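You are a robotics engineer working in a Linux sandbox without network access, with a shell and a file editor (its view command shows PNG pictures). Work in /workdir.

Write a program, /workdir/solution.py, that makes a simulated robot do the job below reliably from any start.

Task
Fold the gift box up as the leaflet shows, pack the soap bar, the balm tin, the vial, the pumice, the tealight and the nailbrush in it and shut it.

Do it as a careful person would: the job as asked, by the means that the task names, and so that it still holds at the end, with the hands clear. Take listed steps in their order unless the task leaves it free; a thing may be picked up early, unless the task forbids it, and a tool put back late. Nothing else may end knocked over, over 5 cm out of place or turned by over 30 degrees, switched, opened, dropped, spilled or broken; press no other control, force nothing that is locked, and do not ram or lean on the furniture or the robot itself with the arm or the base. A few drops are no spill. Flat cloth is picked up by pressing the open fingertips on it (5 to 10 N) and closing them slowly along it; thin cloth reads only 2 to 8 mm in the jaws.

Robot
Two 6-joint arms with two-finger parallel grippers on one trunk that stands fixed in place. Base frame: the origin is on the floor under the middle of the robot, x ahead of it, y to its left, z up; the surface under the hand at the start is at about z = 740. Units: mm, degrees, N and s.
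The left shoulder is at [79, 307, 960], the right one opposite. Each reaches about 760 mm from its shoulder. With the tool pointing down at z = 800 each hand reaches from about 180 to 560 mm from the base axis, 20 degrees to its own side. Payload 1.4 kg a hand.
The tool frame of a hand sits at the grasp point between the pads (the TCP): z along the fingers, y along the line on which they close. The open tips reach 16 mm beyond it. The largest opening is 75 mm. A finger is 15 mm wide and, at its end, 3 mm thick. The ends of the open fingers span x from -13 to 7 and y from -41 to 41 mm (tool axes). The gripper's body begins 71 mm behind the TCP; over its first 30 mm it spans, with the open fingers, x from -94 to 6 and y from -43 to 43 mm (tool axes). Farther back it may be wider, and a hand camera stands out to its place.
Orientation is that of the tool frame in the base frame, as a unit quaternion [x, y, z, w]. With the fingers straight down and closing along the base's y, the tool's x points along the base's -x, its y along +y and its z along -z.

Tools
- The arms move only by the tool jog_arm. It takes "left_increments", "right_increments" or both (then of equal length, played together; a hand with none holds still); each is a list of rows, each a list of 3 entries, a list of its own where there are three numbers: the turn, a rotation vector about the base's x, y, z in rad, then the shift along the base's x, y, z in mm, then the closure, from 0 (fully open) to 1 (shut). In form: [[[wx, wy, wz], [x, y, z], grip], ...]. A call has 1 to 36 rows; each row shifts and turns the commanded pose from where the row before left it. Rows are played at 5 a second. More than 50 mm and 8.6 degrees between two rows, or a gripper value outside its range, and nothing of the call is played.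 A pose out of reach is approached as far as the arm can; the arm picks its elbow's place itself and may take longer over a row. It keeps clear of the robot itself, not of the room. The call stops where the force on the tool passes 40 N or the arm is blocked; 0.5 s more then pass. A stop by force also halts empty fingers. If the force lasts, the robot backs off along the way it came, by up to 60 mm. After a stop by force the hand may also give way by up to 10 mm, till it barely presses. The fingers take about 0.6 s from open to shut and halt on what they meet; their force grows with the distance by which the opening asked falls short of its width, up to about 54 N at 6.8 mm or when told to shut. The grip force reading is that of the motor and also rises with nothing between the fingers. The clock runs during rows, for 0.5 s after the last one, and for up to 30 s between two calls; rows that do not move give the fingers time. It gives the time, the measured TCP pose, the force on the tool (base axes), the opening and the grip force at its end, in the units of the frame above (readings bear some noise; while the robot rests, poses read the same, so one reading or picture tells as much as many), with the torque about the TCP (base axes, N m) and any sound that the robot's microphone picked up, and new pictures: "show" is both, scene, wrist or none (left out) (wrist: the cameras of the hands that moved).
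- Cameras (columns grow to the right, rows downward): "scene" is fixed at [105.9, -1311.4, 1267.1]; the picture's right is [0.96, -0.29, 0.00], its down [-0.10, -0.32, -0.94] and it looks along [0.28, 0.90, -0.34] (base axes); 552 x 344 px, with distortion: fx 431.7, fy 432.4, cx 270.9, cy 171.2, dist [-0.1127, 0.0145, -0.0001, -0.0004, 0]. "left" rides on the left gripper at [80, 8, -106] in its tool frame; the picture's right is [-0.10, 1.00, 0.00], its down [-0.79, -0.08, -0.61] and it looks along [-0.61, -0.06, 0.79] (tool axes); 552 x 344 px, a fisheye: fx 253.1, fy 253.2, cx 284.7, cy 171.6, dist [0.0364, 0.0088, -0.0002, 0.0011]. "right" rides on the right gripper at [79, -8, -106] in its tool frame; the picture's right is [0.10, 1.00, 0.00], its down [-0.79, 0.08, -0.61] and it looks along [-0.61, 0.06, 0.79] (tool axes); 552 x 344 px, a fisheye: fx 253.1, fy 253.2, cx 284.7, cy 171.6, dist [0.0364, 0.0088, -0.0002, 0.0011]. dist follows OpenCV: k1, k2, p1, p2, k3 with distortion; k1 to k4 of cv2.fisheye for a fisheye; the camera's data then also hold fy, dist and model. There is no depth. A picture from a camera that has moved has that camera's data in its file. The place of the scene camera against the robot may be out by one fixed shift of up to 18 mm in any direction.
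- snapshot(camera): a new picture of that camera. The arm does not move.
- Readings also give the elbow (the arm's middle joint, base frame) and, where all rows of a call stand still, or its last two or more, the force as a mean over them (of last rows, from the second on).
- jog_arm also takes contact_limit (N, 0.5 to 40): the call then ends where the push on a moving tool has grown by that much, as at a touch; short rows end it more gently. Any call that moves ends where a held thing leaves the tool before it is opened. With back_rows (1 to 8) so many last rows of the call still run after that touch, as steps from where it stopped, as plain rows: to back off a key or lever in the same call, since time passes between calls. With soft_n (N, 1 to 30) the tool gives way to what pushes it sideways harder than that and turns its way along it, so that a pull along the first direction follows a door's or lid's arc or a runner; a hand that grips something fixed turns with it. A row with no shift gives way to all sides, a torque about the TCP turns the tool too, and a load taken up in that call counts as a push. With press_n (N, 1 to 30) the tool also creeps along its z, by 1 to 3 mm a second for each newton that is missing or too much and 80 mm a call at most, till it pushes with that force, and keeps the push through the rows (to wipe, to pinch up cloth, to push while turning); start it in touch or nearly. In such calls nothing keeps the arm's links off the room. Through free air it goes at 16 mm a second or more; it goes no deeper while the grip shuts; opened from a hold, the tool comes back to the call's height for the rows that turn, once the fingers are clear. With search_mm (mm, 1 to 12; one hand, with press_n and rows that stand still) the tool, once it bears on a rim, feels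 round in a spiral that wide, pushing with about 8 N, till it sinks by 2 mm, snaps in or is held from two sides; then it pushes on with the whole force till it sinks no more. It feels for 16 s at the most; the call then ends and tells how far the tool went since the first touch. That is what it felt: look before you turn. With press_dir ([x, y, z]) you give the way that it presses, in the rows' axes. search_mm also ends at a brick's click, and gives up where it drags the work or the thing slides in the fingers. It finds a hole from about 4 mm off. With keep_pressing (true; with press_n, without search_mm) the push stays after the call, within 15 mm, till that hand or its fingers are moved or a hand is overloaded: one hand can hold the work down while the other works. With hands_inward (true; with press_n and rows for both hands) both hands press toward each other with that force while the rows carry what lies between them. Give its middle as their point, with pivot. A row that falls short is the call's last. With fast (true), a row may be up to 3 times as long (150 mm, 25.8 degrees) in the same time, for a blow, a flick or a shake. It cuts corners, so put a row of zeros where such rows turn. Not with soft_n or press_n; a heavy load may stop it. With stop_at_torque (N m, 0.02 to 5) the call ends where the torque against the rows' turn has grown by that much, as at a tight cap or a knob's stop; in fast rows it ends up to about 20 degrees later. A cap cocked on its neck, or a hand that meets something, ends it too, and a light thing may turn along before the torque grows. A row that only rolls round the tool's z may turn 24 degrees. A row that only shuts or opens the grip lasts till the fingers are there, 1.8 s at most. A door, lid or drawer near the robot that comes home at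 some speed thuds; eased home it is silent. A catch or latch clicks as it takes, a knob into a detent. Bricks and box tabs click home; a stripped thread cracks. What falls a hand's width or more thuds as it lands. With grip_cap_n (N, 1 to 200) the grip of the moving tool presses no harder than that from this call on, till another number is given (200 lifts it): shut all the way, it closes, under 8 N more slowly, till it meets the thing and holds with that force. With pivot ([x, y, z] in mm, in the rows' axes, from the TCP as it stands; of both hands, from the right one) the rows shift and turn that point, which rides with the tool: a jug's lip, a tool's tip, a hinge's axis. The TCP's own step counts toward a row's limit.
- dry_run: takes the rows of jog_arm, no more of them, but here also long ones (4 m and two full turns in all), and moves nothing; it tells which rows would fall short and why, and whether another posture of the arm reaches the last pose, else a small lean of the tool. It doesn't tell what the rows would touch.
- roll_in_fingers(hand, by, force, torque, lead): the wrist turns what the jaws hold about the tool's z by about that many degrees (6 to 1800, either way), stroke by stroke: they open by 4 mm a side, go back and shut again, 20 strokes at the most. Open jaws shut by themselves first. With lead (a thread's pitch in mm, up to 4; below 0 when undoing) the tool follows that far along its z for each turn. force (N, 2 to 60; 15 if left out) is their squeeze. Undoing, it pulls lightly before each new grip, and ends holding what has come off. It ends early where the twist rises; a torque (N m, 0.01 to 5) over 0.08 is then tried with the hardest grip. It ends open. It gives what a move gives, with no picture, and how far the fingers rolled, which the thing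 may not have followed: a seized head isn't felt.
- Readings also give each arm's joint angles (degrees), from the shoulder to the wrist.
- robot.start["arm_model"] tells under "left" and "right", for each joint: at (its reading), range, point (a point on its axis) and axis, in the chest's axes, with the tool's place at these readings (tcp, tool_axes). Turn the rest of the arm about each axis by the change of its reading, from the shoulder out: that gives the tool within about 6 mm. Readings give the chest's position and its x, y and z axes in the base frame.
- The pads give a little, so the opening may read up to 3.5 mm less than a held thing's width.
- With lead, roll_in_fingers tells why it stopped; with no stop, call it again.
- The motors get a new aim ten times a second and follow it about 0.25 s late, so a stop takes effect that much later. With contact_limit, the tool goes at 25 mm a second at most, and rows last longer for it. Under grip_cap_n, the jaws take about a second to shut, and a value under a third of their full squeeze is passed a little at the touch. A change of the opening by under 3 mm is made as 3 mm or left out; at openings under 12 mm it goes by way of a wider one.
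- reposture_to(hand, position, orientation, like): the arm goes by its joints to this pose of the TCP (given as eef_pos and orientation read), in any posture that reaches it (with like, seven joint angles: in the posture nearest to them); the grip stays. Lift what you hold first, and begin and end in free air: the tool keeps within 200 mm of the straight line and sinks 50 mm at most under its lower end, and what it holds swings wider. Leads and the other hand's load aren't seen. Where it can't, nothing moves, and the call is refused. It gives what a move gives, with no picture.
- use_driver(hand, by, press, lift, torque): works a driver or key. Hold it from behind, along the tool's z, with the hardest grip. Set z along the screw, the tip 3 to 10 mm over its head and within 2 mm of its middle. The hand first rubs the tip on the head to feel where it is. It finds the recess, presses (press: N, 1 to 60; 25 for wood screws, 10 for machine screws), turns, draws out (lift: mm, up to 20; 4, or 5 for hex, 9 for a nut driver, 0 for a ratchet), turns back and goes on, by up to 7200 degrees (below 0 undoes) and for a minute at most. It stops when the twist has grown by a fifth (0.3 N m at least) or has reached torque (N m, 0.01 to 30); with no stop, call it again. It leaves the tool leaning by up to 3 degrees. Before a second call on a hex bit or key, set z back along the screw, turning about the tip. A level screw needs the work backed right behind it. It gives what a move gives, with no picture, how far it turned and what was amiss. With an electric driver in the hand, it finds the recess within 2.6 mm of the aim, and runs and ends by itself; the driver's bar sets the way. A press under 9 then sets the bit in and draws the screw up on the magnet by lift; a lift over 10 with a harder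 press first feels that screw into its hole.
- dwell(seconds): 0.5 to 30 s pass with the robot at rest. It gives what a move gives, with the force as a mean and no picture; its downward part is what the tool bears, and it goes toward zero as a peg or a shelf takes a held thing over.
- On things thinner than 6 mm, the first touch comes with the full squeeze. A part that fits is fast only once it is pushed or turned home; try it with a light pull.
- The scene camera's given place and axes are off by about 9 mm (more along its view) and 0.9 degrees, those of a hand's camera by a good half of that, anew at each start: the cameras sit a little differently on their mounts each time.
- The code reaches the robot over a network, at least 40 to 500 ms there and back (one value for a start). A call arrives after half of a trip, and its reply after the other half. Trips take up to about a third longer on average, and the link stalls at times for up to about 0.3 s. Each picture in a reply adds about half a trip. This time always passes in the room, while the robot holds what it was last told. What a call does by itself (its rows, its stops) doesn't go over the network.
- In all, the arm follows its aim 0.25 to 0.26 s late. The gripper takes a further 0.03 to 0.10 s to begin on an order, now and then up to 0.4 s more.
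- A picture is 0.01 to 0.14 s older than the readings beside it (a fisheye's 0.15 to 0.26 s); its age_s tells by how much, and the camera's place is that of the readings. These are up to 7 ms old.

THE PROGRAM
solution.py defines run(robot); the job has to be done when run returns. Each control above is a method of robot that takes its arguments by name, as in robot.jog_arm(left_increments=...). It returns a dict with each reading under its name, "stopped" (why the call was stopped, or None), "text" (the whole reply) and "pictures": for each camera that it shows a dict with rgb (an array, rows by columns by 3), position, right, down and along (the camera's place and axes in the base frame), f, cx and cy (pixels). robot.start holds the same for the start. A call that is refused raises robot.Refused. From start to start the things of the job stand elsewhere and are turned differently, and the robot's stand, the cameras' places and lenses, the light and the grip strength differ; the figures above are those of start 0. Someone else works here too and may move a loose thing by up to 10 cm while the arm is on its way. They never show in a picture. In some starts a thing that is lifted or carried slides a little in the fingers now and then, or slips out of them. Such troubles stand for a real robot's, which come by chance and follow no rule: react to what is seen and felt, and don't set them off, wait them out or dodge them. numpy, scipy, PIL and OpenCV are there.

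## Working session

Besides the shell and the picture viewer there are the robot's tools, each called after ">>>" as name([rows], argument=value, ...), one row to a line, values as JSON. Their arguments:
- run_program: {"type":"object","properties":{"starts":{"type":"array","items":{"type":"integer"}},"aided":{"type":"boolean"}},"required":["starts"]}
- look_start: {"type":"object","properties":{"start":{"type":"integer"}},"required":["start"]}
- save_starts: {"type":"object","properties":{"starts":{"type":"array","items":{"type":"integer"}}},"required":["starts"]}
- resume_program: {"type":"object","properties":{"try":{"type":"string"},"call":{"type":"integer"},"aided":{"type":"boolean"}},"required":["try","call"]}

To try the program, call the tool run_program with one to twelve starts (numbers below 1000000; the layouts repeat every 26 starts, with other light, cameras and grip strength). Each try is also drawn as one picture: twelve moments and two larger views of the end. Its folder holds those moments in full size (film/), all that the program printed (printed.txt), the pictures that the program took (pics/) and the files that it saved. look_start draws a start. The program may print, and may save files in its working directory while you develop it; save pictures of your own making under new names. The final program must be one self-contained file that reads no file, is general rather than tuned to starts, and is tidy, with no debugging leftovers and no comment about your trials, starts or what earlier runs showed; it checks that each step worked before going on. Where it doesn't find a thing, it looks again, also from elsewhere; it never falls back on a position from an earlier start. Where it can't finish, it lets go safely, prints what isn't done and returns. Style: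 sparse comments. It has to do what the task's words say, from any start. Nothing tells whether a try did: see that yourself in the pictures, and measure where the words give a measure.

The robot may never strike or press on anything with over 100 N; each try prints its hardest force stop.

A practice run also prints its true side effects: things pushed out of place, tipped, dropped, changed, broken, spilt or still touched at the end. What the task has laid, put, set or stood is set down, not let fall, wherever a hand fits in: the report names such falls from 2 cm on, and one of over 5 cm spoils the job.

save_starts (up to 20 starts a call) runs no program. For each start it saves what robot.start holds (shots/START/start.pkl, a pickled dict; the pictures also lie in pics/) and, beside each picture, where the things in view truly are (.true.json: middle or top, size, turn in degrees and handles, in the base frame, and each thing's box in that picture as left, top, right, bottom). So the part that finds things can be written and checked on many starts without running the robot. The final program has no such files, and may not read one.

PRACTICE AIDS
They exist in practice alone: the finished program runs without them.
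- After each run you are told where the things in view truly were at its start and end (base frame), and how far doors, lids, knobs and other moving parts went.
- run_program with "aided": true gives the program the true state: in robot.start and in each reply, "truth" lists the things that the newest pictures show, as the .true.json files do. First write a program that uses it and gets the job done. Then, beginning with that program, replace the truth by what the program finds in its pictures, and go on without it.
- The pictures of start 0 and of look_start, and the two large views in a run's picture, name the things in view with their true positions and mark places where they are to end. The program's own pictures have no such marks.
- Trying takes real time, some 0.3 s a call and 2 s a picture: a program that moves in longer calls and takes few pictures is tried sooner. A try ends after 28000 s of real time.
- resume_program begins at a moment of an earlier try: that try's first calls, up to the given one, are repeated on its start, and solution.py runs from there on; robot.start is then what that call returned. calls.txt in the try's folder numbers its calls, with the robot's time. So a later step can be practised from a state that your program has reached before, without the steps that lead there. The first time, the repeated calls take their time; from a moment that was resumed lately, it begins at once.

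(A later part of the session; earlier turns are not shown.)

```bash
cd /workdir && cat src/j_job.py src/z_run.py dev/e0.py dev/devtools.py dev/build.py
```

```text
# ---------------------------------------------------------------- the job


class Job(Packer):
    def attempt(self, act):
        """Gives the trouble that an act ran into, if any."""
        try:
            act()
        except Trouble as trouble:
            self.tell("TROUBLE " + str(trouble))
            self.back_off()
            return trouble

    def repeat(self, act, done, look=None, tries=4):
        """Act and look till the step is done."""
        self.margin, self.taken = 0, []
        for _ in range(tries):
            trouble = self.attempt(act)
            if look and self.attempt(look):
                look()
            if done(trouble):
                return
        raise trouble or Trouble("it did not come out as it should")

    def near_first(self):
        return (1, -1) if self.box[1] > 0 else (-1, 1)

    def look_at_side(self, s):
        side, front, back = (name + TAG[s] for name in ("side", "fear", "bear"))
        self.leave(self.left, self.right)
        fit = self.look(self.arm_at(s), vec(0, s * 30, 0), {side: 6 if self.angles[side] > 78 else 45, front: 10, back: 10}, 300)
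        self.angles[front] = self.angles[back] = self.angles[min(front, back, key=fit["spread"].get)]

    def look_at_tray(self, arm=None, **loose):
        arm = arm or self.arm_at(self.near_first()[0])
        self.look(arm, vec(0, 0, 15), {"sideL": 6, "sideR": 6, **loose} if self.angles["front"] < 70 else loose, 300)

    def look_at_lid(self, arm=None, **loose):
        self.leave(self.left, self.right)
        self.look(arm or self.arm_at(self.near_first()[0]), vec(70, 0, 50), {"back": 8, "lid": 8, **loose}, 310)

    def where_room(self, x, steps, look, enough=7, slack=25):
        step, moved = self.make_room(x, steps, enough, slack)
        if moved:
            look()
        step(self)

    def with_either(self, method):
        return [lambda job, s=s: method(job, job.arm_at(s)) for s in self.near_first()]

    def raise_sides(self):
        self.look(self.right, vec(0, 0, 0), {}, 300)
        for s in (-1, 1):
            self.repeat(partial(self.fold_side, s), lambda failed: self.angles["side" + TAG[s]] > 78, partial(self.look_at_side, s))

    def fold_ears(self):
        def fold(job, s, e):
            job.hold_still(job.arm_at(-s))
            job.fold_ear(s, e, *((154, 94) if e > 0 else (148, 85)))

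        for e, x in ((1, 350), (-1, 380)):
            for s in (-1, 1):
                self.repeat(partial(self.where_room, x, [partial(fold, s=s, e=e)], self.look_at_tray, 2, 15), lambda failed: not failed,
                            partial(self.look_at_tray, self.arm_at(s)))

    def hold_still(self, arm):
        if not arm.exit:
            self.hold_sides([arm], by_cost(((0,), 0, 0), ((-25, -10, 5), -10, 1)))

    def bend_front(self):
        self.repeat(partial(self.where_room, 385, [partial(Job.tilt, e=-1)], self.look_at_tray, 7, 10), lambda failed: self.angles["front"] > 16,
                    partial(self.look_at_tray, front=15))

    def fold_front(self):
        self.repeat(partial(self.where_room, 385, self.with_either(Job.roll_front), partial(self.look_at_tray, front=5)), lambda failed: not failed,
                    lambda: (self.leave(self.left, self.right), self.look_at_tray(front=25)))

    def bend_back(self):
        self.repeat(partial(self.where_room, 360, [partial(Job.tilt, e=1)], self.look_at_tray, 7, 40), lambda failed: self.angles["back"] > 9,
                    partial(self.look_at_lid, back=12, lid=3))

    def raise_back(self):
        self.repeat(partial(self.where_room, 340, self.with_either(Job.raise_lid), self.look_at_lid, 6, 10),
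                    lambda failed: self.angles["back"] + self.angles["lid"] > 42, partial(self.look_at_lid, back=20))

    def fold_wings(self):
        for s in (-1, 1):
            name = "wing" + TAG[s]
            self.repeat(partial(self.where_room, 340, [partial(Job.fold_wing, s=s)], self.look_at_lid, 5), lambda failed: self.angles[name] > 70,
                        partial(self.look_at_lid, self.arm_at(s), **{name: 25}))

    def fold_flap(self):
        self.repeat(partial(self.where_room, 340, self.with_either(Job.bend_flap), self.look_at_lid), lambda failed: not failed,
                    partial(self.look_at_lid, flap=20))

    def pack_all(self):
        for name in sorted(THINGS, key=lambda n: (self.spots[n].at[1] > 0, self.spots[n].at[0])):
            self.repeat(partial(self.pack, name), lambda failed: name in self.packed, tries=7)
        self.blocks = {key: block for key, block in self.blocks.items() if key not in THINGS}

    def shut(self):
        self.repeat(partial(self.where_room, 340, self.with_either(Job.shut_lid), self.look_at_lid, 4),
                    lambda failed: self.angles["back"] + self.angles["lid"] > 170, partial(self.look_at_lid, back=20, lid=40))

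    def stand_clear(self):
        for arm in self.arms.values():
            try:
                self.park(arm)
            except Trouble:
                self.back_off()


STEPS = {
    "find the box and the things": Job.survey, "fold up the sides": Job.raise_sides, "fold in the ears": Job.fold_ears,
    "fold up the front wall": Job.bend_front, "roll the wall over the ears": Job.fold_front,
    "bend the back wall": Job.bend_back, "raise the lid": Job.raise_back, "fold the wings": Job.fold_wings, "fold the flap": Job.fold_flap,
    "pack the things": Job.pack_all, "shut the lid": Job.shut,
}


def run(robot):
    job, left = Job(robot), list(STEPS)
    try:
        for step in STEPS.values():
            step(job)
            left.pop(0)
    except (Trouble, robot.Refused) as trouble:
        print(f"Not done: {', '.join(left)} ({trouble})")
        job.back_off()
    job.stand_clear()

import pickle, os, time, traceback
np.set_printoptions(precision=1, suppress=True, linewidth=170)
LOG = None
def log(*a):
    global LOG
    if LOG is None: LOG = open('log.txt', 'w')
    print(*a, file=LOG, flush=True)

def truth_of(reply):
    return {t['name'].replace('gift box ', ''): t for t in reply.get('truth', [])}

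TN = {'front wall':'front','wall top':'top','inner wall':'inner','back wall':'back','lid':'lid','lid flap':'flap','left side':'sideL','right side':'sideR',
      'left front ear':'fearL','right front ear':'fearR','left back ear':'bearL','right back ear':'bearR','left lid wing':'wingL','right lid wing':'wingR'}

def true_angles(reply):
    return {TN[n]: t['now'] for n, t in truth_of(reply).items() if n in TN}

def true_box(reply):
    b = truth_of(reply).get('gift box')
    return vec(*b['centre'][:2], wrap(b['yaw'] + 90)) if b else None

def fmt(x, n=0): return ','.join(f'{c:.{n}f}' for c in x)

def tell(cell, tag, *arms, pt=TIP):
    r = cell.reply; b = truth_of(r).get('gift box')
    s = f"{tag} t{r.get('time',0):.0f} c{cell.robot.n}"
    for a in arms:
        p, R = cell.to_box(*a.pose()); g, Rg = cell.to_box(*a.true_chain(a.goal)[:2])
        k = pt if a is arms[-1] else TIP
        s += f" {a.name[0]} tip[{fmt(p+R@k)}] lag[{fmt(p+R@k-g-Rg@k)}] P[{fmt(rz(-cell.box[2])@a.pushing(k), 1)}] w{a.width:.1f}"
    if b and (np.abs(true_box(r) - cell.__dict__.get('told_box', 0)).max() > 0.5 or b['tilt']):
        cell.told_box = true_box(r); s += f" box[{fmt(true_box(r), 1)}]" + (f" z{b['centre'][2]} tilt{b['tilt']}" if b['tilt'] else '')
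    old = cell.__dict__.setdefault('told', {})
    new = {n: v for n, v in true_angles(r).items() if abs(v - old.get(n, 0)) > 1.4}; old.update(new)
    s += ' ' + ' '.join(f'{n}={v:.0f}' for n, v in new.items())
    log(s)

def overlay(pic, eye, axes, angles, found=None, S=2):
    im = cv2.resize(np.clip(pic.rgb[:, :, ::-1], 0, 255).astype(np.uint8), None, fx=S, fy=S, interpolation=cv2.INTER_CUBIC)
    fr = fold_frames(angles); P = rim_points(fr, RIM)[0]
    d = np.linalg.norm(P - eye, axis=1); vis = hits(fr, eye, unit(P - eye)).min(0) > d - 4
    X = (P - eye) @ axes
    for u, v in pic.pixels(X)[vis & (X[:, 2] > 5)]: cv2.circle(im, (int((u + .5) * S), int((v + .5) * S)), 1, (0, 140, 0), -1)
    for u, v in ([] if found is None else found): cv2.circle(im, (int((u + .5) * S), int((v + .5) * S)), 1, (0, 0, 255), -1)
    return im

class Spy:
    def __init__(s, robot, n=0): s.robot = robot; s.start = robot.start; s.Refused = robot.Refused; s.n = n
    def __getattr__(s, k):
        f = getattr(s.robot, k)
        def g(**kw):
            s.n += 1; r = f(**kw)
            odd = [l for l in r.get('text', '').split('\n') if l and not l.startswith(('time', 'left_', 'right_', 'chest', 'truth', 'pictures', 'picture', 'left joints allow', 'stops so far', 'right joints allow', 'taken'))]
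            if 'out of reach' in r.get('text', ''): log('   joints', r['left_joint angles'], r['right_joint angles'], r['left_grip_width'], r['right_grip_width'])
            if odd: log('   >>', s.n, ' | '.join(odd)[:220])
            return r
        return g

def freeze(o):
    if isinstance(o, Arm): return ('__arm', o.name)
    if isinstance(o, Picture): return ('__pic', {**o.__dict__, 'rgb': o.rgb.astype(np.float16)})
    if isinstance(o, tuple) and hasattr(o, '_fields'): return ('__nt', type(o).__name__, [freeze(x) for x in o])
    if isinstance(o, (list, tuple)): return type(o)(freeze(x) for x in o)
    if isinstance(o, dict): return {k: freeze(v) for k, v in o.items()}
    return o

def thaw(o, arms):
    if isinstance(o, tuple) and len(o) and isinstance(o[0], str):
        if o[0] == '__arm': return arms[o[1]]
        if o[0] == '__nt': return globals()[o[1]](*[thaw(x, arms) for x in o[2]])
        if o[0] == '__pic':
            p = Picture.__new__(Picture); p.__dict__.update(o[1]); p.rgb = p.rgb.astype(np.float32); return p
    if isinstance(o, (list, tuple)): return type(o)(thaw(x, arms) for x in o)
    if isinstance(o, dict): return {k: thaw(v, arms) for k, v in o.items()}
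    return o

def dump(cell, name):
    d = {k: v for k, v in cell.__dict__.items() if k not in ('robot', 'shots', 'last_fit') and not callable(v)}
    d['reply'] = {k: v for k, v in cell.reply.items() if k != 'pictures'}
    pickle.dump((freeze(d), {h: freeze(a.__dict__) for h, a in cell.arms.items()}, cell.robot.n), open(f'{name}.state', 'wb'))
    log('CHECKPOINT', name, 'call', cell.robot.n)

def restore(robot, path, cls):
    d, ad, n = pickle.load(open(path, 'rb')); cell = cls.__new__(cls)
    arms = {h: Arm.__new__(Arm) for h in ad}
    for h, a in ad.items(): arms[h].__dict__.update(thaw(a, arms))
    cell.__dict__.update(thaw(d, arms)); cell.shots = []; cell.blocks['trunk'] = TRUNK
    cell.robot = Spy(robot, n) if robot else None
    if robot is not None: cell.reply = robot.start
    return cell

class Dev(Job):
    def take(self, reply):
        rec = {a.name: (a.sent, a.goal + a.trim + a.bias) for a in self.arms.values()}
        with open('takes.pkl', 'ab') as f: pickle.dump((self.robot.n, rec, {k: v for k, v in reply.items() if k not in ('pictures', 'truth', 'text')}), f)
        return super().take(reply)
    def tell(self, tag, arm=None, pt=TIP):
        if self.robot is None or tag.startswith('rehearsed'): return
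        tell(self, tag, *([arm] if arm else []), pt=pt)
        if tag.startswith('TROUBLE'): print(f"  c{self.robot.n}", tag[:150])
    def note(self, arm, b):
        if self.robot: log(' plan', arm.name, *[None if o is None else np.round(o).astype(int).tolist() for o in b[1:]], f'{b[0]:.0f}')
    def saw(self, arm, pic, loose):
        f = self.last_fit; n = self.robot.n
        tb = true_box(self.reply); ta = true_angles(self.reply)
        log(' saw', n, arm.name, fmt(self.box), '' if tb is None else 'd' + fmt(self.box - tb, 1), f and f"n{f['count']} {f['share']:.2f}",
            ' '.join(f"{n}={self.angles[n]:.0f}±{f['spread'][n] if f else 0:.1f}" + (f"({ta[n]:.0f})" if n in ta else '') for n in loose))
        cv2.imwrite(f'saw{n:04d}.jpg', overlay(pic, *self.to_box(*arm.camera()), self.angles, f and f['found'], 1))
        pickle.dump((self.to_box(*arm.camera()), self.angles, ta), open(f'saw{n:04d}.pkl', 'wb'))
    def spotted(self, arm, pic, found, seen):
        T = truth_of(self.reply); n = self.robot.n
        log(' spotted', n, arm.name, ' '.join(f"{k[:4]}[{fmt(s.at)} {s.turn:.0f} {s.score:.2f}]" + (f"d{fmt(s.at[:2] - T[k]['centre'][:2])}" if k in T and 'centre' in T[k] else '') for k, s in found.items() if k in seen),
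            '| not', ' '.join(f'{k[:4]}{s.score:.2f}' for k, s in found.items() if k not in seen))
        im = np.clip(pic.rgb[:, :, ::-1], 0, 255).astype(np.uint8).copy(); eye, axes = arm.camera()
        for k in seen:
            s, t = found[k], THINGS[k]
            P = np.c_[corners(vec(t.long, t.wide) / 2) @ rz(s.turn)[:2, :2].T + s.at[:2], np.full(4, s.at[2] + t.mark)]
            cv2.polylines(im, [np.rint(pic.pixels((P - eye) @ axes)).astype(np.int32)], True, (0, 0, 255))
        cv2.imwrite(f'saw{n:04d}s.jpg', im)
        pickle.dump((freeze(pic), arm.camera(), self.box, {k: v for k, v in T.items() if k in THINGS}, true_box(self.reply), {k: tuple(s) for k, s in self.spots.items()}), open(f'saw{n:04d}s.pkl', 'wb'))

def pick(robot, pattern):
    import glob
    def miss(f):
        r = pickle.load(open(f, 'rb'))[0]['reply']
        return sum(np.abs(np.array(r[k]) - robot.start[k]).max() for k in ('left_eef_pos', 'right_eef_pos')) + 0.01 * abs(r['time'] - robot.start['time'])
    best = min(glob.glob(pattern), key=miss); log('FROM', best, miss(best))
    return best

def run(robot):
    src = globals().get('FROM')
    if src and '*' in src: src = pick(robot, src)
    if src: c = restore(robot, src, Dev); first = int(os.path.basename(src)[:2]) + 1
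    else: c = Dev(Spy(robot)); first = 0
    if src:
        [c.__dict__.setdefault(k, v) for k, v in dict(hidden_at=np.zeros(3), taken=[], upset=False).items()]
        for a in c.arms.values(): c.command_anew(a)
    if 'before' in globals(): before(c)
    names = list(STEPS); out = []; k = 0
    try:
        for k in range(first, globals().get('UPTO', len(names))):
            t = time.process_time(); log('=====', k, names[k])
            STEPS[names[k]](c); dump(c, f'{k:02d}')
            log('cpu', round(time.process_time() - t), 'angles', ' '.join(f'{n}={v:.0f}' for n, v in c.angles.items()))
            out.append(f"{k}:c{c.robot.n}t{c.reply['time']:.0f}")
        if 'after' in globals(): after(c)
    except Exception as e:
        print('FAILED at', k, repr(e)[:200]); log(traceback.format_exc())
        if not isinstance(e, (Trouble, robot.Refused)): print(traceback.format_exc()[-400:])
        c.back_off()
    c.stand_clear()
    print(' '.join(out))
import sys,glob
parts=sorted(glob.glob('/workdir/src/[a-y]_*.py'))
s=''.join(open(p).read() for p in parts)
open('/workdir/dev/lib.py','w').write(s)
if len(sys.argv)>1: s+='\n\n'+open('/workdir/dev/devtools.py').read()+'\n\n'+open(sys.argv[1]).read()
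else: s+=open('/workdir/src/z_run.py').read()
open('/workdir/solution.py','w').write(s)
```

```bash
cd /workdir && cat src/h_fold.py | head -300
```

```text
# ---------------------------------------------------------------- folding

TAG = {1: "L", -1: "R"}
SIDE = 49.4


def grasp(name, u, v, way, flip):
    """A grip on a panel by its faces: the fingertips at the flat place (u, v), pointing along the heading way."""
    z, y = vec(cos(way), sin(way), 0), vec(0, 0, flip)
    return name, vec(u, v, CARD / 2), np.array([np.cross(y, z), y, z]).T


def upright_grasp(name, s, u, w, lean, facing=1):
    """A grip from above on a side or an ear, w over the table, leaning toward +u, the slanted edge facing +u or -u."""
    return grasp(name + TAG[s], u, s * (104.9 + w), -s * (90 + lean), -s * facing)


def gripping(hold, shape, back=0.0, grip=None):
    name, at, R = hold
    Q, t = fold_frames(shape)[name]
    return Aim(Q @ (at - back * R[:, 2]) + t, Q @ R, TIP, grip, shape=shape)


def carried(aim, Q, about, shift=(0, 0, 0)):
    return aim._replace(at=Q @ (aim.at - about) + about + shift, R=Q @ aim.R)


def prying(s, u, e, a, along=0, across=0, out=0, up=0):
    """A fingertip's corner on a side's edge at the angle a, the hand rocked toward +u (e = 1) or -u as the edge rises."""
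    roll, yaw, lean = (np.interp(a, (0, 2.5, 4.5, 7), turns) for turns in ((-2, 8, 16, 23), (5, 5, -1, -1), (8, 8, 14, 18)))
    ray, normal = vec(0, s * cos(a), sin(a)), vec(0, -s * sin(a), cos(a))
    return Aim(vec(u, s * 106.4, 0.5 + up) + (SIDE + out) * ray, rx(-s * lean) @ rz(s * e * yaw) @ ry(e * roll) @ DOWN,
               vec(7.5 * e - 0.5, s * 25, 16), closure(50), across * normal - along * ray)


def springs_to(held):
    """Where a crease comes to rest after it was held at an angle."""
    return max(0.0, 0.62 * held - 5.5)


class Folder(Surveyor):
    def arm_at(self, s):
        return self.left if s > 0 else self.right

    def shape(self, **angles):
        return {**self.angles, **angles}

    def pry(self, arm, u, e):
        """Lift a flat side's edge with one corner of a fingertip, rocking the tip so that its other corner stays low."""
        def rocked(*step, **more):
            return prying(arm.side, u, e, *step, **more)

        def braced(aims, step, **options):
            drags = [self.pressing._replace(push=self.pressing.push - 0.3 * aim.push * (1, 1, 0)) for aim in aims]
            self.together({arm: aims, self.holder: drags}, step, **options)

        self.move(arm, [rocked(0, out=6, up=h) for h in (16, 5)], 14, rest=1)
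        self.settle(arm)
        self.move(arm, [rocked(0, 0, -0.5, out=6), rocked(0, 1, -1), rocked(0, 3, -2), rocked(0, 5, -1.5)], 3, rest=1)
        self.tell("squeezed", arm, rocked(0).point)
        for stage in (((1, 5, -0.7), (2.5, 5.5, 0), (4.5, 6.5, 0.7)), ((7, 7, 2.3), (10, 7, 4.2)), ((15, 7, 4.8), (25, 7, 5), (38, 6.5, 5))):
            aims = [rocked(*step) for step in stage]
            braced(aims, 2, rest=1)
            self.tell("pried", arm, aims[-1].point)
            if arm.side * self.lag(arm, aims[-1])[1] < -14:
                braced([rocked(stage[-1][0], out=-10, up=16), rocked(0, out=8, up=30)], 8)
                return False
        braced([rocked(26, 2, 1), rocked(20, out=8), rocked(20, out=12, up=8)], 6)
        return True

    def fold_side(self, s):
        """Pry a side up a little, get a finger under it and swing it well past upright."""
        arm, name, out = self.arm_at(s), "side" + TAG[s], vec(0, s, 0)

        def finger(r, a=0, up=0, along=0, across=0):
            R, ray, normal = tool(0, lean, s * 12), out * cos(a) + UP * sin(a), UP * cos(a) - out * sin(a)
            return Aim(vec(u, s * 106.4, 0.5 + up) + r * ray, R, low_corner(R, s * 25), closure(50), across * normal - along * ray)

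        def swing(a, force):
            return finger(38, a, across=force)._replace(shape=self.shape(**{name: a}))

        def rocking(u, e):
            return [prying(s, u, e, 0, out=8, up=62), prying(s, u, e, 0, 5), prying(s, u, e, 10, 7, 4), prying(s, u, e, 38, 7, 5)]

        def outline(option):
            nonlocal lean
            lean = option
            return rocking(u, e) + [swing(90, 3), swing(165, 9)]

        u, e = self.choose(arm, by_cost(((20, 0, -20, -40, -55), 0, 1), ((-1, 1), -1, 8)), rocking, enough=10)
        lean, = self.prepare(arm, by_cost((range(-45, 16, 5), 10 * e, 1)), outline, [(u, -s * 28), (u, -s * 45)], 18)
        self.note(arm, (0, (u, e), None))
        if self.angles[name] < 13 and not any(self.pry(arm, u + shift, e) for shift in (0, 4, -4, 0)):
            raise Trouble("the finger slips off the side's edge")
        self.move(arm, [finger(SIDE + 6, up=h) for h in (14, 1)], 8)
        self.move(arm, [finger(SIDE, a, -14, 7 - a / 10, 4.2) for a in np.linspace(21, 70, 7)], 7)
        self.tell("up", arm, swing(0, 0).point)
        self.move(arm, [swing(a, a / 18) for a in range(75, 166, 15)], 10)
        self.wait(6)
        self.tell("over", arm)
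        bent = np.linalg.norm(arm.pushing(swing(0, 0).point)) > 7
        self.move(arm, [swing(a, f) for a, f in ((145, 2), (120, 0), (95, 0), (75, 0))] + [finger(15, up=68)], 16)
        if bent:
            self.angles.update({name: 90, "fear" + TAG[s]: -18, "bear" + TAG[s]: -18})

    def astride(self, hold, shape, width, back=0.0):
        """The grip for a shape, opened and shifted so that the panel as it stands is midway between the fingers."""
        (name, at, R), aim = hold, gripping(hold, shape, back, closure(width))
        Q, t = fold_frames(self.angles)[name]
        across = [(Q @ (at + R @ (x, 0, -h)) + t - aim.at) @ aim.R[:, 1] for x, h in ((7, 0), (-8, 0), (7, 24), (-32, 24))]
        return aim._replace(at=aim.at + aim.R[:, 1] * (max(across) + min(across)) / 2)

    def take_hold(self, holds, shape, width=60, back=42):
        """Grip panels {arm: grasp}, which brings them to the shape."""
        for arm, hold in holds.items():
            self.travel(arm, self.astride(hold, shape, width, back), alone=bool(self.other(arm).exit), rest=0)
        self.together({arm: [self.astride(hold, shape, width)] for arm, hold in holds.items()}, 10, rest=1)
        self.settle(*holds, within=3)
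        self.together({arm: [self.astride(hold, shape, 24), gripping(hold, shape, grip=closure(14)), gripping(hold, shape, grip=SHUT)]
                       for arm, hold in holds.items()}, 5, rest=2)
        for arm, hold in holds.items():
            arm.hold = gripping(hold, shape)
            arm.exit = [self.astride(hold, shape, 45), self.astride(hold, shape, 45, back)]
        for arm, hold in holds.items():
            self.tell("hold " + hold[0], arm)
            self.expect(arm, 0.8, 13, "the card")

    def hold_sides(self, arms, options, moves=lambda: ()):
        """Grip each arm's own side by the first option (u, lean, ...) that lets it carry the box through moves(...)."""
        shape = self.shape(sideL=88, sideR=88)

        def room(arm, u, lean, *rest):
            hold = upright_grasp("side", arm.side, u, 18, lean)
            aim = gripping(hold, shape, grip=SHUT)
            aims = [self.astride(hold, shape, 60, 42), aim] + [carried(aim, *move)._replace(shape=FLAT) for move in moves(*rest)]
            ears = self.gap_to_box(self.fingers(aim, closure(45)), shape, ("floor", hold[0]))
            return min(12, ears + 2, self.rate(arm, aims, least=2)[0])

        best = -np.inf, None
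        for option in options:
            best = max(best, (min(room(arm, *option) for arm in arms), option), key=lambda b: b[0])
            if best[0] >= 12:
                break
        self.note(arms[0], (max(best[0], -99), best[1], None))
        self.need(arms[0], best[0])
        self.leave(*arms)
        self.take_hold({arm: upright_grasp("side", arm.side, best[1][0], 18, best[1][1]) for arm in arms}, shape)
        self.angles.update({"side" + TAG[arm.side]: 89.0 for arm in arms})
        return best[1][2:]

    def box_gap(self, box):
        """How far the box at a place keeps from all else on the table."""
        P = rim_points(fold_frames(self.angles), RIM[::2])[0] @ rz(box[2]).T + (*box[:2], TABLE)
        balls = np.c_[P, np.zeros(len(P))]
        lying = [block for block in self.blocks.values() if block is not TRUNK and not self.in_tray(vec(*block.at, TABLE))]
        return min(gap_to_blocks(balls, lying), gap_to_blocks(balls[P[:, 2] > TABLE + 10], [TRUNK]), P[:, 0].min() - 110)

    def box_way(self, goal):
        """Places to slide the box through to a goal, or None."""
        least = min(5, self.box_gap(self.box) - 1)
        for *shift, part in by_cost(((-30, -15, 0), 0, 1), ((-30, -15, 0, 15, 30), 0, 1), ((0, 0.5, 1), 0.5, 20)):
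            via = np.r_[(self.box + goal)[:2] / 2 + shift, self.box[2] + part * (goal - self.box)[2]]
            way = [*np.linspace(self.box, via, 5)[1:], *np.linspace(via, goal, 5)[1:]]
            if all(self.box_gap(box) > least for box in way):
                return way

    def slide_box(self, way):
        moves = [(rz(box[2] - self.box[2]), np.zeros(3), self.to_box(vec(*box[:2], TABLE))[0]) for box in way]
        arms = list(self.arms.values())
        self.hold_sides(arms, by_cost(((-20, 0), 0, 0.5), ((-40, -25, -10, 5), -10, 1)), lambda: moves[1::2])
        self.together({arm: [carried(arm.hold, *move) for move in moves] for arm in arms}, 8, rest=2)
        self.box = way[-1]
        self.settle(*arms)
        self.leave(*arms)

    def make_room(self, x, steps, enough, slack):
        """Slide the box toward x ahead, in the middle, till one of the steps has room; gives that step and whether the box moved."""
        def cost(box):
            return np.linalg.norm((box - (x, 0, 0)) * (1, 0.4, 2))

        grid = by_cost((x + np.arange(-40, 41, 5), x, 1), (range(-180, 181, 10), 0, 0.4), (range(-20, 21, 5), 0, 2))
        free = (box for box in grid if self.box_gap(box) > 6 and self.box_way(box))
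        first, tried, best = next(free, self.box), [], (-np.inf, None, None)
        for box in chain([self.box] if cost(self.box) < cost(first) + slack else [], [first], free, [self.box]):
            if len(tried) < 12 and all(np.abs((box - other) / (9, 25, 4)).max() > 1 for other in tried) or box is self.box:
                tried.append(box)
                for step in steps:
                    best = max(best, (self.rehearse(step, box), box, step), key=lambda b: b[0])
                    self.tell(f"rehearsed {box} {best[0]:.0f}")
                    if best[0] >= enough:
                        break
            if best[0] >= enough or len(tried) >= 12:
                break
        room, box, step = best
        if step is None:
            raise Trouble("there is no place on the table where the hands have room")
        moved = box is not self.box
        if moved:
            self.slide_box(self.box_way(box))
        return step, moved

    def tilt(self, e):
        """With both sides in the hands, rock the tray over its front (e = -1) or back crease, so the table bends that wall."""
        def move(a, ahead):
            return ry(e * a), vec(e * 76.6, 0, CARD / 2), vec(np.interp(a, (5, 50), (0, ahead)), 0, 0)

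        if e < 0:
            options = by_cost(((-15, 0, 15), 0, 0.2), ((0, 10, 20), 10, 0.3), ((55, 65, 70, 75), 75, 2), ((40, 70, 100), 40, 0.1))
        else:
            options = by_cost(((-15, 0, 15), 0, 0.2), ((-45, -35, -25), -30, 0.3), ((32, 36, 40, 44), 42, 2), ((0,), 0, 0))
        arms = list(self.arms.values())
        top, ahead = self.hold_sides(arms, options, lambda top, ahead: [move(a, ahead) for a in np.linspace(0, top, 4)[1:]])
        angles = np.linspace(0, top, 7)
        self.together({arm: [carried(arm.hold, *move(a, ahead))._replace(push=-1.5 * UP) for a in angles[1:]] for arm in arms}, 5)
        self.wait(5)
        self.tell("tilted", self.right)
        self.together({arm: [carried(arm.hold, *move(a, ahead)) for a in angles[-2::-1]] for arm in arms}, 6, rest=2)
        self.angles["front" if e < 0 else "back"] = springs_to(top)
        self.leave(*arms)

    def fold_ear(self, s, e, most, end):
        """Turn an ear in by strokes of the wrist, far enough that it springs back to the angle end."""
        arm, name = self.arm_at(s), ("fear" if e < 0 else "bear")
        others = self.balls(self.other(arm))

        def shape(a):
            return self.shape(**{name + TAG[s]: a, "side" + TAG[s]: 88})

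        def hold(facing, lean):
            return upright_grasp(name, s, e * (73.2 + (32 if facing == e else 46)), 32, e * lean, facing)

        def opening(a):
            return 50 if a > 70 else 65

        def stroke(facing, lean):
            """The first and last angle in reach."""
            g, start = hold(facing, lean), self.angles[name + TAG[s]]

            def fits(a, *backs):
                aims = [self.astride(g, shape(a), opening(a), back) for back in backs] + [gripping(g, shape(a), grip=SHUT)]
                return self.rate(arm, aims, others, least=4)[0] > 4

            first = last = next((a for a in start + np.arange(0, 31, 5) if fits(a, 32, 0)), None)
            while last is not None and last < most and fits(min(most, last + 5)):
                last = min(most, last + 5)
            return (-1 if first is None else last - 0.1 * abs(lean) - 0.1 * (first - start)), first, last, facing, lean

        for _ in range(3):
            score, first, last, *option = max(stroke(facing, lean) for facing in (e, -e) for lean in (0, -12, 12))
            self.note(arm, (score, (first or 0, last or 0, *option), None))
            if score < self.angles[name + TAG[s]] + 20:
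                break
            g = hold(*option)
            self.take_hold({arm: g}, shape(first), opening(first), 32)
            self.tell("ear", arm)
            self.move(arm, [gripping(g, shape(a)) for a in np.linspace(first, last, 2 + int((last - first) / 12))[1:]], 6)
            self.wait(5 if last > most - 8 else 2)
            self.tell("held", arm)
            self.expect(arm, 0.8, 6, "the ear")
            rest = max(first, min(end, springs_to(last) + 6))
            self.move(arm, [gripping(g, shape(a)) for a in np.linspace(last, rest, 6)[1:]], 6)
            self.angles[name + TAG[s]] = min(end, springs_to(last))
            arm.exit = [self.astride(g, shape(rest), 32, back) for back in (0, 32)]
            self.leave(arm)
            self.tell("off")
            if last > most - 8:
                return
        raise Trouble("an ear is out of reach")

    def roll_front(self, arm):
        """Push the front wall up, then roll the inner wall over the ears between the fingers."""
        def axes(lean_u, lean_v):
            R = tool(-90 * arm.side, lean_u, arm.side * lean_v)
            return R, np.sign(R[0, 1])

        def raising(a, f, v, lean_u, lean_v, gap=0):
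            (R, inward), shape = axes(lean_u * max(0, 1 - a / 90), lean_v), self.shape(front=a)
            at = on_panel(shape, "inner", -180.5, v, 0.5) - (gap, 0, 0)
            return Aim(at, R, vec(-0.5, inward * 5.3, 3), SHUT, f * vec(cos(15), 0, sin(15)), shape)

        def jaws(outer, inner, w, push, v, lean_u, lean_v):
            R, inward = axes(0, lean_v)
            width = max(0, inner - outer)
            return Aim(vec(inner, v, w), R, low_corner(R, inward * (width / 2 + 1e-3)), closure(width), push)

        def rolling(a, f, *option):
            top = np.clip(a - 12, a / 2, 90)
            shape = self.shape(front=90, top=top, inner=a - top)
            Q, t = fold_frames(shape)["inner"]
            u, _, w = Q @ vec(-166, 0, 0) + t - (np.interp(a, (80, 100), (3, 0)), 0, 0)
            return jaws(np.interp(a, (30, 75), (-82, -89)), u, w, f * vec(max(0, Q[0, 2]), 0, Q[2, 2]), *option)._replace(shape=shape)

        start = self.angles["front"]

        def outline(*option):
            outside = raising(start, 0, *option, gap=8)
            return [outside._replace(at=outside.at + 25 * UP), outside, raising(60, 3, *option),
                    rolling(10, 5, *option), rolling(90, 7, *option), rolling(170, 7, *option)]
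```

```bash
cd /workdir && cat src/h_fold.py | tail -n +301
```

```text
        options = by_cost((arm.side * vec(20, 40, 59), 50 * arm.side, 0.2), ((-10, 0, 10, 22), -10, 1), ((0, 12), 0, 1))
        option = self.prepare(arm, options, outline, [(20, -arm.side * 45), (45, -arm.side * 60)], 18)
        self.move(arm, outline(*option)[1:2] + [raising(start, 0, *option)], 8)
        self.move(arm, [raising(a, 3.5 - a / 60, *option) for a in np.linspace(start + 5, 90, 7)], 7, rest=2)
        self.tell("front up", arm)
        self.move(arm, [rolling(a, 4.5, *option) for a in range(15, 106, 15)], 5)
        self.tell("rolling", arm, rolling(105, 0, *option).point)
        self.insist(arm, [jaws(outer, -35, w, -f * UP, *option) for outer, w, f in ((-87, 32, 7), (-81, 19, 8), (-78.5, 8, 8), (-78.5, 8, 2))], 5, rest=1)
        self.tell(f"rolled w{arm.width:.1f}", arm)
        for inner in (-46, -58):
            self.insist(arm, [jaws(-78.3, inner, 7, -2 * UP, *option)], 3, rest=2)
            self.tell(f"closing w{arm.width:.1f}", arm)
        pinch = jaws(-73.3, -73.3, 7, 0 * UP, *option)
        self.insist(arm, [pinch], 3, rest=3)
        self.tell(f"pinched w{arm.width:.1f}", arm)
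        self.expect(arm, 5.5, 12, "the doubled wall")
        self.angles.update(front=90, top=90, inner=90, sideL=90, sideR=90, fearL=90, fearR=90)
        self.lock_front(arm, pinch._replace(point=pinch.point * (1, 0, 1)))

    def lock_front(self, arm, pinch):
        """While one hand pinches the rolled wall, the other presses it down till its tabs click into the floor."""
        other, clicks = self.other(arm), self.clicks

        def aims(v, yaw, lean):
            R, at = tool(other.side * yaw, 0, other.side * lean), vec(-71.5, other.side * v, 52)
            return [Aim(at + 40 * UP, R, TIP, SHUT), Aim(at + 7 * UP, R), Aim(at, R, push=-3 * UP), Aim(at, R, push=-20 * UP)]

        options = by_cost(((40, 60, 80), 60, 0.3), ((-50, -25, 0, 25, 50), 0, 0.4), ((5, 15, 25, 35), 10, 0.8))
        down = aims(*self.choose(other, options, aims, enough=10, avoid=self.balls(arm, grip=closure(20))))
        self.travel(other, down[0], alone=True)
        self.move(other, down[1:2], 10, rest=1)
        self.settle(other)
        self.move(other, down[2:], 4, rest=1)
        self.tell("pressed", other)
        for grip, cap in ((SHUT, 7), (closure(16), 7), (SHUT, 25), (SHUT, 7), (closure(16), 7), (SHUT, 200), (SHUT, 7)):
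            if self.robot and self.clicks > clicks and cap > 7:
                break
            self.insist(arm, [pinch._replace(grip=grip)], 3, rest=5, grip_cap_n=cap)
            self.tell(f"eased w{arm.width:.1f}", other)
        self.move(arm, [pinch._replace(grip=closure(36))], rest=2, grip_cap_n=200)
        self.tell("open", other)
        self.move(other, down[2::-1], 8)
        if self.robot and self.clicks == clicks:
            raise Trouble("the front wall's tabs do not click")
        self.move(arm, [pinch._replace(at=pinch.at + 60 * UP, grip=None)], 14)

    def hold_wall(self, arm, avoid, shapes, force=5):
        """Grip the front wall or the hand's own side, clear of the other arm's sweep, and bear down on it."""
        def hold(wall, along, lean):
            if wall:
                return upright_grasp("side", arm.side, along, 20, -lean)
            name, at, R = grasp("front", -76.6 - 20, -arm.side * along, -arm.side * lean, arm.side)
            return name, at + (0, 0, 3.3), R

        def aims(*option):
            g = hold(*option)
            fingers = self.fingers(gripping(g, self.angles), closure(45))
            held = ("floor", g[0]) if option[0] else ("floor", "front", "top", "inner", "fearL", "fearR")
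            clear = min(self.gap_to_box(fingers, shape, held) for shape in shapes) > 6
            return [gripping(g, self.angles, 44 / cos(option[2]), closure(45)), gripping(g, self.angles, 0, SHUT)] if clear else []

        options = by_cost(((0, 1), 1, 5), ((-75, -60, -45, -30, -15), -45, 0.3), ((0, 15, 30, 45, 55), 15, 0.6))
        best = max(((min(room, 14), -k, o) for k, o in enumerate(options)
                    for room in [self.rate(arm, aims(*o), avoid, shapes, 2)[0]]), key=lambda b: b[:2])
        self.note(arm, (best[0], best[2], None))
        self.need(arm, best[0])
        self.take_hold({arm: hold(*best[2])}, self.angles, 45, 44 / cos(best[2][2]))
        self.move(arm, [arm.hold._replace(push=-force * UP)])
        arm.exit.insert(0, arm.hold)

    def raise_lid(self, arm):
        """Slip the fingers under a wing from the side and swing the back wall and the lid up."""
        s, name = arm.side, "wing" + TAG[arm.side]

        def push(a, f, yaw, lean_u, lean_v, out=0):
            lid = np.interp(a, (0, 98, 135), (0, 8, 45))
            shape, R = self.shape(back=a - lid, lid=lid), tool(s * yaw, lean_u, s * lean_v)
            Q, t = fold_frames(shape)[name]
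            at = Q @ vec(205, s * 126, 0) + t
            X = (at + FINGER_SKIN @ R.T - t) @ Q
            at = at - Q[:, 2] * X[outside(name, X[:, :2]) < 0, 2].max() + (0, s * out, 0)
            return Aim(np.maximum(at, (0, -np.inf, 5)), R, TIP, SHUT, f * (Q[:, 2] - vec(0, s * max(0, cos(a)), 0)), shape)

        start = self.angles["back"] + self.angles["lid"]

        def outline(*pose):
            under = push(start - 5, 0, *pose, out=28)
            return [under._replace(at=under.at + (0, s * 12, 50), shape=None), under._replace(shape=None),
                    *[push(a, 1.5, *pose) for a in (start, 60, 90, 126)]]

        pose = self.choose(arm, by_cost((range(-60, 41, 20), 0, 0.3), ((-15, 0, 15), 0, 1), ((35, 45, 55), 45, 1)), outline)
        aims = outline(*pose)
        self.note(arm, (self.rate(arm, aims)[0], pose, None))
        self.leave(arm)
        self.travel(arm, aims[0])
        self.hold_wall(self.other(arm), self.rate(arm, aims)[1], [aim.shape for aim in aims[2:]])
        self.move(arm, [aims[1]._replace(at=aims[1].at + 12 * UP)], 12, rest=1)
        self.settle(arm)
        self.move(arm, [aims[1], push(start - 5, 0, *pose)], 4)
        self.tell("under", arm)
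        self.move(arm, [push(a, 2.5, *pose) for a in np.linspace(start + 10, 126, 10)], 9)
        self.wait(10)
        self.tell("lid", arm)
        self.move(arm, [push(a, 0, *pose) for a in (110, 90, 70, 50)] + [push(50, 0, *pose, out=45)], 14)
        self.angles.update(back=44, lid=12)
        self.tell("off")

    def hooking(self, hold, depth, shape):
        """Come down astride a panel of the leaning lid, draw it up to the shape with the rear finger, and grip it."""
        end, aims = gripping(hold, shape, grip=SHUT), []
        for t in np.linspace(0, 1, 5):
            now = gripping(hold, {n: a + t * (shape[n] - a) for n, a in self.angles.items()})
            width, at = 66 - 42 * t, now.at + depth * (end.R - now.R)[:, 2]
            aims.append(now._replace(at=at, R=end.R, point=TIP + (0, np.sign(end.R[0, 1]) * width / 2, 0), grip=closure(width)))
        behind = aims[0]._replace(at=aims[0].at + (21, 0, 0))
        return [behind._replace(at=behind.at + (depth + 22) * UP), behind, *aims[1:], end._replace(grip=closure(14)), end]

    def turn_lid_panel(self, arm, options, make, enough):
        """Grip a wing or the flap and carry it through shapes, while the other hand holds the tray."""
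        def outline(*option):
            hold, depth, shapes = make(*option)
            return self.hooking(hold, depth, shapes[0]) + [gripping(hold, shape, grip=SHUT) for shape in shapes[1:]]

        option = self.choose(arm, options, outline, enough=enough)
        (hold, depth, shapes), aims = make(*option), outline(*option)
        self.note(arm, (self.rate(arm, aims)[0], option, None))
        self.leave(self.other(arm))
        self.travel(arm, aims[0])
        self.hold_wall(self.other(arm), self.rate(arm, aims)[1], [shapes[0], shapes[-1]])
        self.move(arm, aims[1:2], 10, rest=1)
        self.tell("behind", arm, aims[1].point)
        self.move(arm, aims[2:6], 8, rest=1)
        self.tell("drawn", arm, aims[5].point)
        self.move(arm, aims[6:8], 8, rest=2)
        self.tell("caught", arm)
        self.expect(arm, 0.8, 6, "the card")
        self.move(arm, aims[8:], 6)
        self.wait(5)
        self.tell("held", arm)
        self.expect(arm, 0.8, 6, "the card")
        name = hold[0]
        self.angles[name] = springs_to(shapes[-1][name])
        loose = {**shapes[-1], name: self.angles[name] + 4}
        self.move(arm, [gripping(hold, {**loose, name: a}) for a in np.linspace(shapes[-1][name], loose[name], 5)[1:]], 6)
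        self.move(arm, [gripping(hold, loose, grip=closure(24))], rest=2)
        end = gripping(hold, self.angles)._replace(R=gripping(hold, loose).R)
        arm.exit = [end._replace(grip=closure(34)), end._replace(at=end.at - 45 * end.R[:, 2])]
        self.leave(arm)
        self.tell("off")

    def fold_wing(self, s):
        name = "wing" + TAG[s]

        def make(tilt, lid):
            shapes = [self.shape(**{name: a}, back=80, lid=lid, flap=min(0, 140 - a)) for a in np.linspace(0, 149, 9)]
            return grasp(name, 234, s * 130, 180 + s * tilt, -s), 18, shapes

        self.turn_lid_panel(self.arm_at(s), by_cost(((32, 40, 48), 40, 1), ((10, 20, 30), 15, 0.5)), make, 9)

    def bend_flap(self, arm):
        def make(top, v, tilt, flip, first, last):
            path = np.linspace((min(85, first - 18), max(18, first - 85), 0), (last - 8, 8, top), 9)
            shapes = [self.shape(back=back, lid=lid, flap=flap) for back, lid, flap in path]
            return grasp("flap", 284, arm.side * v, 180 + arm.side * tilt, flip), 26, shapes

        self.turn_lid_panel(arm, by_cost(((115, 125, 135), 135, 3), ((0, 35), 35, 0.1), ((-15, 0, 15), 0, 0.3), ((-1, 1), 0, 0),
                                         ((95, 105, 115), 105, 0.4), ((38, 48, 58), 52, 0.6)), make, 20)

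    def shut_lid(self, arm):
        """Draw the lid over with one finger, pinch the flap in with the other, and press the lid home."""
        sprung, start, s = self.angles, min(165, self.angles["back"] + self.angles["lid"]), arm.side
        upright = start + 1, min(157, start + 1.22 * (90 - sprung["back"]))

        def push(a, f, v, slant, width=60, gap=0, slope=None, steeper=0):
            back = np.interp(a, (start, max(upright)), (sprung["back"], 90))
            shape = self.shape(back=back, lid=a - back)
            Q, t = fold_frames(shape)["lid"]
            slope = slope or np.interp(a, (60, 90, 103, 142, 157, 170), (62, 52, 40, 38, 66, 53)) + steeper
            R = ry(slope) @ rz(-s * slant * np.interp(a, (142, 157), (1, 0))) @ np.array([(0, s, 0), (0, 0, s), (1, 0, 0)]).T
            over = np.interp(a, (103, 142), (16, 23))
            point, u = (vec(-0.5, s * width / 2, 16 - over), 270.5) if a < 142 else (vec(-0.5, s * width / 2, 16), 270.5 - over)
            down = np.interp(a, (start, start + 30, start + 45), (0.5, 1, 3)) * np.interp(a, (120, 150), (1, 0)) * (gap == 0)
            at = Q @ vec(u, s * v, 0) + t + R @ (0, s * min(8, gap), min(0, 8 - gap))
            return Aim(at, R, point, closure(width), f * Q[:, 2] - down * Q[:, 0], shape)

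        held = np.linspace(start, np.clip(start + 40, 105, 125), 7) if start < 120 else [start]
        free = [a for a in (112, 122, 132, 142, 150, 157) if a > held[-1] + 3]
        tuck = max(start, 157)

        def outline(*option):
            return [push(start, 0, *option, gap=60), *[push(a, 2, *option) for a in (*held, *free[-3::2])],
                    push(169, 3, *option, 20), push(180, 15, *option, slope=86)]

        def above(aim):
            return self.lag(arm, aim)[2]

        def tucked(steeper):
            """The pinch takes only with the flap's edge at the front finger's tip; a steeper hand lifts that tip."""
            def pinch(a, f, width=18):
                return push(a, f, *option, width, steeper=steeper)

            self.move(arm, [pinch(tuck, 1.5, 60)], 5, rest=2)
            self.tell("over", arm, pinch(tuck, 1.5, 60).point)
            if above(pinch(tuck, 1.5, 60)) > 14:
                raise Trouble("a wing catches on a side")
            self.insist(arm, [pinch(tuck, 1.5, 34)._replace(push=vec(0.5, 0, -1.5)), pinch(tuck, 1.5)], 4, rest=3, grip_cap_n=25)
            self.tell("pinched", arm, pinch(tuck, 1.5).point)
            if arm.width < 27 or not self.robot:
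                self.insist(arm, [pinch(163, 2), pinch(169, 2)], 4, rest=2)
                self.tell("low", arm, pinch(169, 2).point)
                if above(pinch(169, 2)) < (12 if arm.width > 18.9 else 6):
                    return True
                self.insist(arm, [pinch(tuck - 4, 1)], 5)
            self.insist(arm, [pinch(tuck, 1.5, 60)], 5, rest=2)

        option = self.choose(arm, by_cost(((15, 30, 45), 35, 0.3), ((0, 15, 30), 15, 0.5)), outline)
        aims = outline(*option)
        self.note(arm, (self.rate(arm, aims)[0], option, None))
        self.travel(arm, aims[0])
        if len(held) > 1:
            self.hold_wall(self.other(arm), self.rate(arm, aims[:len(held) + 1])[1], [aims[1].shape, aims[len(held)].shape])
        self.move(arm, [push(start, 0, *option, gap=8)], 9)
        self.move(arm, [push(start, 0, *option)], 4, rest=1)
        self.tell("on", arm, aims[1].point)
        self.move(arm, [push(a, min(1.5, (a - start) / 15), *option) for a in held], 7, rest=1)
        self.tell("drawn", arm, aims[len(held)].point)
        try:
            self.angles = aims[len(held)].shape
            self.park(self.other(arm))
        finally:
            self.angles = sprung
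        self.move(arm, [push(a, 1.8, *option) for a in free[:-1]], 5)
        if not any(map(tucked, (0, 7, 13))):
            raise Trouble("the flap catches on the front wall")
        for a, f, width, slope in ((170, 2.5, 34, 72), (171, 2.5, 60, 86), (176, 3, 60, 86), (180, 5, 60, 86), (180, 14, 60, 86)):
            aim = push(a, f, *option, width, slope=slope)
            self.insist(arm, [aim], 5, rest=2, grip_cap_n=200)
            self.tell(f"{a} {f} {above(aim):.0f}", arm, aim.point)
            if above(aim) > 12:
                raise Trouble("the lid does not go down")
        self.wait(12)
        self.move(arm, [push(180, 0, *option, gap=h, slope=86) for h in (0, 20, 70)], 5)
        self.angles = self.shape(back=90, lid=90)
        self.tell("off", arm, aim.point)

    def tell(self, *a):
        pass
```

```bash
cd /workdir && cat src/e_cell.py
```

```text
# ---------------------------------------------------------------- robot and belief

TIP = vec(-0.5, 0, 16)
# A point of the tool at a place in the box frame, with the tool's axes, its closure, its push and the creases' angles then.
Aim = namedtuple("Aim", "at R point grip push shape", defaults=(TIP, None, np.zeros(3), None))
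ONE_VIEW = np.diag(np.r_[[0.15] * 3, [0.7] * 3] ** 2)


class Cell:
    """The two arms, and a Gaussian belief about their errors and the box's place."""

    def __init__(self, robot):
        self.robot, self.reply = robot, robot.start
        self.arms = {h: Arm(h, robot.start) for h in HANDS}
        self.left, self.right = self.arms["left"], self.arms["right"]
        for arm in self.arms.values():
            arm.read(robot.start)
        self.box = WORK * (1, 1, 0)
        self.angles = dict(FLAT)
        self.cover = np.diag(np.r_[ARM_SPREAD, ARM_SPREAD, 12, 12, 3] ** 2)
        self.clicks = 0

    def other(self, arm):
        return self.right if arm is self.left else self.left

    def part(self, arm):
        return np.arange(len(ARM_SPREAD)) + (0 if arm is self.left else len(ARM_SPREAD))

    def to_world(self, p, R=np.eye(3)):
        B = rz(self.box[2])
        return B @ p + vec(*self.box[:2], TABLE), B @ R

    def to_box(self, p, R=np.eye(3), box=None):
        box = self.box if box is None else box
        B = rz(-box[2])
        return B @ (p - vec(*box[:2], TABLE)), B @ R

    def correct(self, index, H, cover, x, after):
        """Take in a fit that moved H @ state (prior covariance cover) by x and left the covariance after."""
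        gain = self.cover[:, index] @ H.T @ np.linalg.inv(cover)
        step = gain @ x
        self.cover = self.cover - gain @ (cover - after) @ gain.T
        for arm in self.arms.values():
            arm.errors = arm.errors + step[self.part(arm)]
        self.box = self.box + step[-3:]

    def learn_mount(self, arm, pic):
        fit = fit_fingers(pic, arm)
        if fit:
            index = self.part(arm)[14:]
            cover = self.cover[np.ix_(index, index)]
            H, noise = np.eye(6), np.linalg.inv(fit[1]) + np.diag([0.05] * 3 + [0.3] * 3) ** 2
            K = cover @ np.linalg.inv(cover + noise)
            self.correct(index, H, cover, K @ (fit[0] - arm.errors[14:]), cover - K @ cover)
        return fit is not None

    @property
    def belief(self):
        return self.box, dict(self.angles), self.cover.copy(), self.left.errors, self.right.errors

    @belief.setter
    def belief(self, belief):
        self.box, angles, cover, self.left.errors, self.right.errors = belief
        self.angles, self.cover = dict(angles), cover.copy()

    def forget_box(self, mm, deg):
        self.cover[-3:], self.cover[:, -3:] = 0, 0
        self.cover[-3:, -3:] = np.diag([mm, mm, deg]) ** 2

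    def glimpse_box(self, arm, pic, loose, mm, deg):
        """Bring the box's place and loose creases (name: spread) near to what a hand picture shows."""
        votes, camera = card_votes(pic), arm.camera()
        x0, spread = np.r_[self.box, [self.angles[n] for n in loose]], np.r_[mm, mm, deg, list(loose.values())]

        def score(x):
            mask = silhouette(pic, *self.to_box(*camera, x[:3]), {**self.angles, **dict(zip(loose, x[3:]))})
            return (votes * mask).sum() - 3 * (((x - x0) / spread) ** 2).sum()

        x = max((climb(score, x0 + np.r_[0, 0, 0, k * spread[3:]], spread) for k in ((0, -1, 1) if loose else (0,))), key=lambda r: r[0])[1]
        self.box, self.angles = x[:3], {**self.angles, **dict(zip(loose, x[3:]))}

    def see_box(self, arm, pic, loose=None):
        """Update the belief from a hand picture; None if the box is not as expected."""
        index = np.r_[self.part(arm), -3, -2, -1]
        x0 = np.r_[arm.errors, self.box]
        eye, axes = self.to_box(*arm.camera())

        def view(x):
            e, A = self.to_box(*arm.camera(x[:-3]), x[-3:])
            return np.r_[spin_of(A @ axes.T), e - eye]

        H = slopes(view, x0)
        cover = H @ self.cover[np.ix_(index, index)] @ H.T + ONE_VIEW
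        fit = fit_box(pic, eye, axes, cover, self.angles, loose or {})
        self.last_fit = fit
        if not fit or fit["count"] < 30 or fit["share"] < 0.45 or fit["x"] @ np.linalg.solve(cover, fit["x"]) > 45:
            return None
        self.correct(index, H, cover, fit["x"], fit["cover"])
        self.angles = fit["angles"]
        return fit

    def take(self, reply):
        self.clicks += str(reply.get("heard")).count("click")
        self.reply = reply
        for arm in self.arms.values():
            arm.read(reply)
        return reply

    def command_anew(self, arm):
        """A stop resets the commanded pose to one that the readings do not tell."""
        p, R = arm.sent
        with suppress(self.robot.Refused):
            self.take(self.robot.reposture_to(hand=arm.name, position=p.tolist(), orientation=Rotation.from_matrix(R).as_quat().tolist(),
                                              like=self.reply[arm.name + "_joint angles"]))

    def play(self, tracks, rest=0, slipping=False, **options):
        """Play joint tracks {arm: [(q, grip, bias), ...]} together, one entry a row; gives the reason for a stop, if any."""
        if self.robot is None:
            for arm, track in tracks.items():
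                arm.goal, arm.grip, arm.bias = track[-1] if track else (arm.goal, arm.grip, arm.bias)
                arm.q = arm.goal
            return None
        first, count = 0, max(len(t) for t in tracks.values()) + rest
        while first < count:
            rows, states = {arm: [] for arm in tracks}, []
            for k in range(first, min(count, first + 36)):
                for arm, track in tracks.items():
                    rows[arm].append(arm.row_to(*track[min(k, len(track) - 1)] if track else (arm.goal, arm.grip, arm.bias)))
                states.append([(arm.goal, arm.trim, arm.bias, arm.sent) for arm in self.arms.values()])
            reply = self.take(self.robot.jog_arm(**{arm.name + "_increments": rows[arm] for arm in tracks}, **options))
            slipped = slipping and re.search(r"row (\d+)[^\n]*held thing left", reply["text"])
            played = int(slipped[1]) if slipped else len(states)
            for arm, state in zip(self.arms.values(), states[played - 1]):
                if slipped:
                    arm.goal, arm.trim, arm.bias, arm.sent = state
                    self.command_anew(arm)
                elif reply["stopped"] or any(key.startswith(arm.name + " hand out of reach") for key in reply):
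                    arm.goal, arm.trim, arm.bias, arm.sent = arm.q, np.zeros(6), np.zeros(6), arm.chain(arm.q)[:2]
                    self.command_anew(arm)
            if reply["stopped"] and not slipped:
                return str(reply["stopped"])
            first += played

    def tool_pose(self, aim):
        return self.to_world(aim.at - aim.R @ aim.point, aim.R)

    def joints(self, arm, aim, near=None):
        q, room = arm.solve(*self.tool_pose(aim), near)
        if room < 1:
            raise Trouble(f"the {arm.name} hand cannot reach {aim.at.round()} of the box")
        return q

    def sweep(self, plans, step):
        """Joint tracks along straight lines through each arm's aims, in step with each other."""
        tracks = {arm: [(arm.goal, arm.grip, arm.bias)] for arm in plans}
        for aims in zip(*plans.values()):
            legs, size = [], 0
            for arm, aim in zip(plans, aims):
                q, grip, bias = tracks[arm][-1]
                p, R = self.to_box(*arm.true_chain(q)[:2])
                wide = 0 if aim.grip is None else aim.grip - grip
                point = aim.point + (0, 37.5 * wide * np.sign(aim.point[1]), 0)
                p, w = p + R @ point, spin_of(aim.R @ R.T)
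                lead = arm.strain(self.joints(arm, aim, q), aim.point, rz(self.box[2]) @ aim.push) - bias
                size = max(size, np.linalg.norm(aim.at - p) / step, np.linalg.norm(w) / min(6.0, step), np.abs(lead).max() / 1.5)
                legs.append((arm, aim, p, R, point, w, grip, wide, bias, lead))
            for arm, aim, p, R, point, w, grip, wide, bias, lead in legs:
                for t in np.linspace(0, 1, int(size) + 2)[1:]:
                    between = Aim(p + t * (aim.at - p), spin(t * w) @ R, point + t * (aim.point - point))
                    tracks[arm].append((self.joints(arm, between, tracks[arm][-1][0]), grip + t * wide, bias + t * lead))
        return {arm: track[1:] for arm, track in tracks.items()}

    def settle(self, *arms, within=1.2):
        """Work off what the soft joints leave between goal and reading."""
        for _ in range(3):
            off = [a for a in arms if np.linalg.norm(a.chain(a.q)[0] - a.chain(a.goal)[0]) > within]
            if not off:
                break
            for arm in off:
                arm.trim = np.clip(arm.trim + 0.9 * (arm.goal - arm.q), -2, 2)
            self.play({arm: [] for arm in off}, rest=1)
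```

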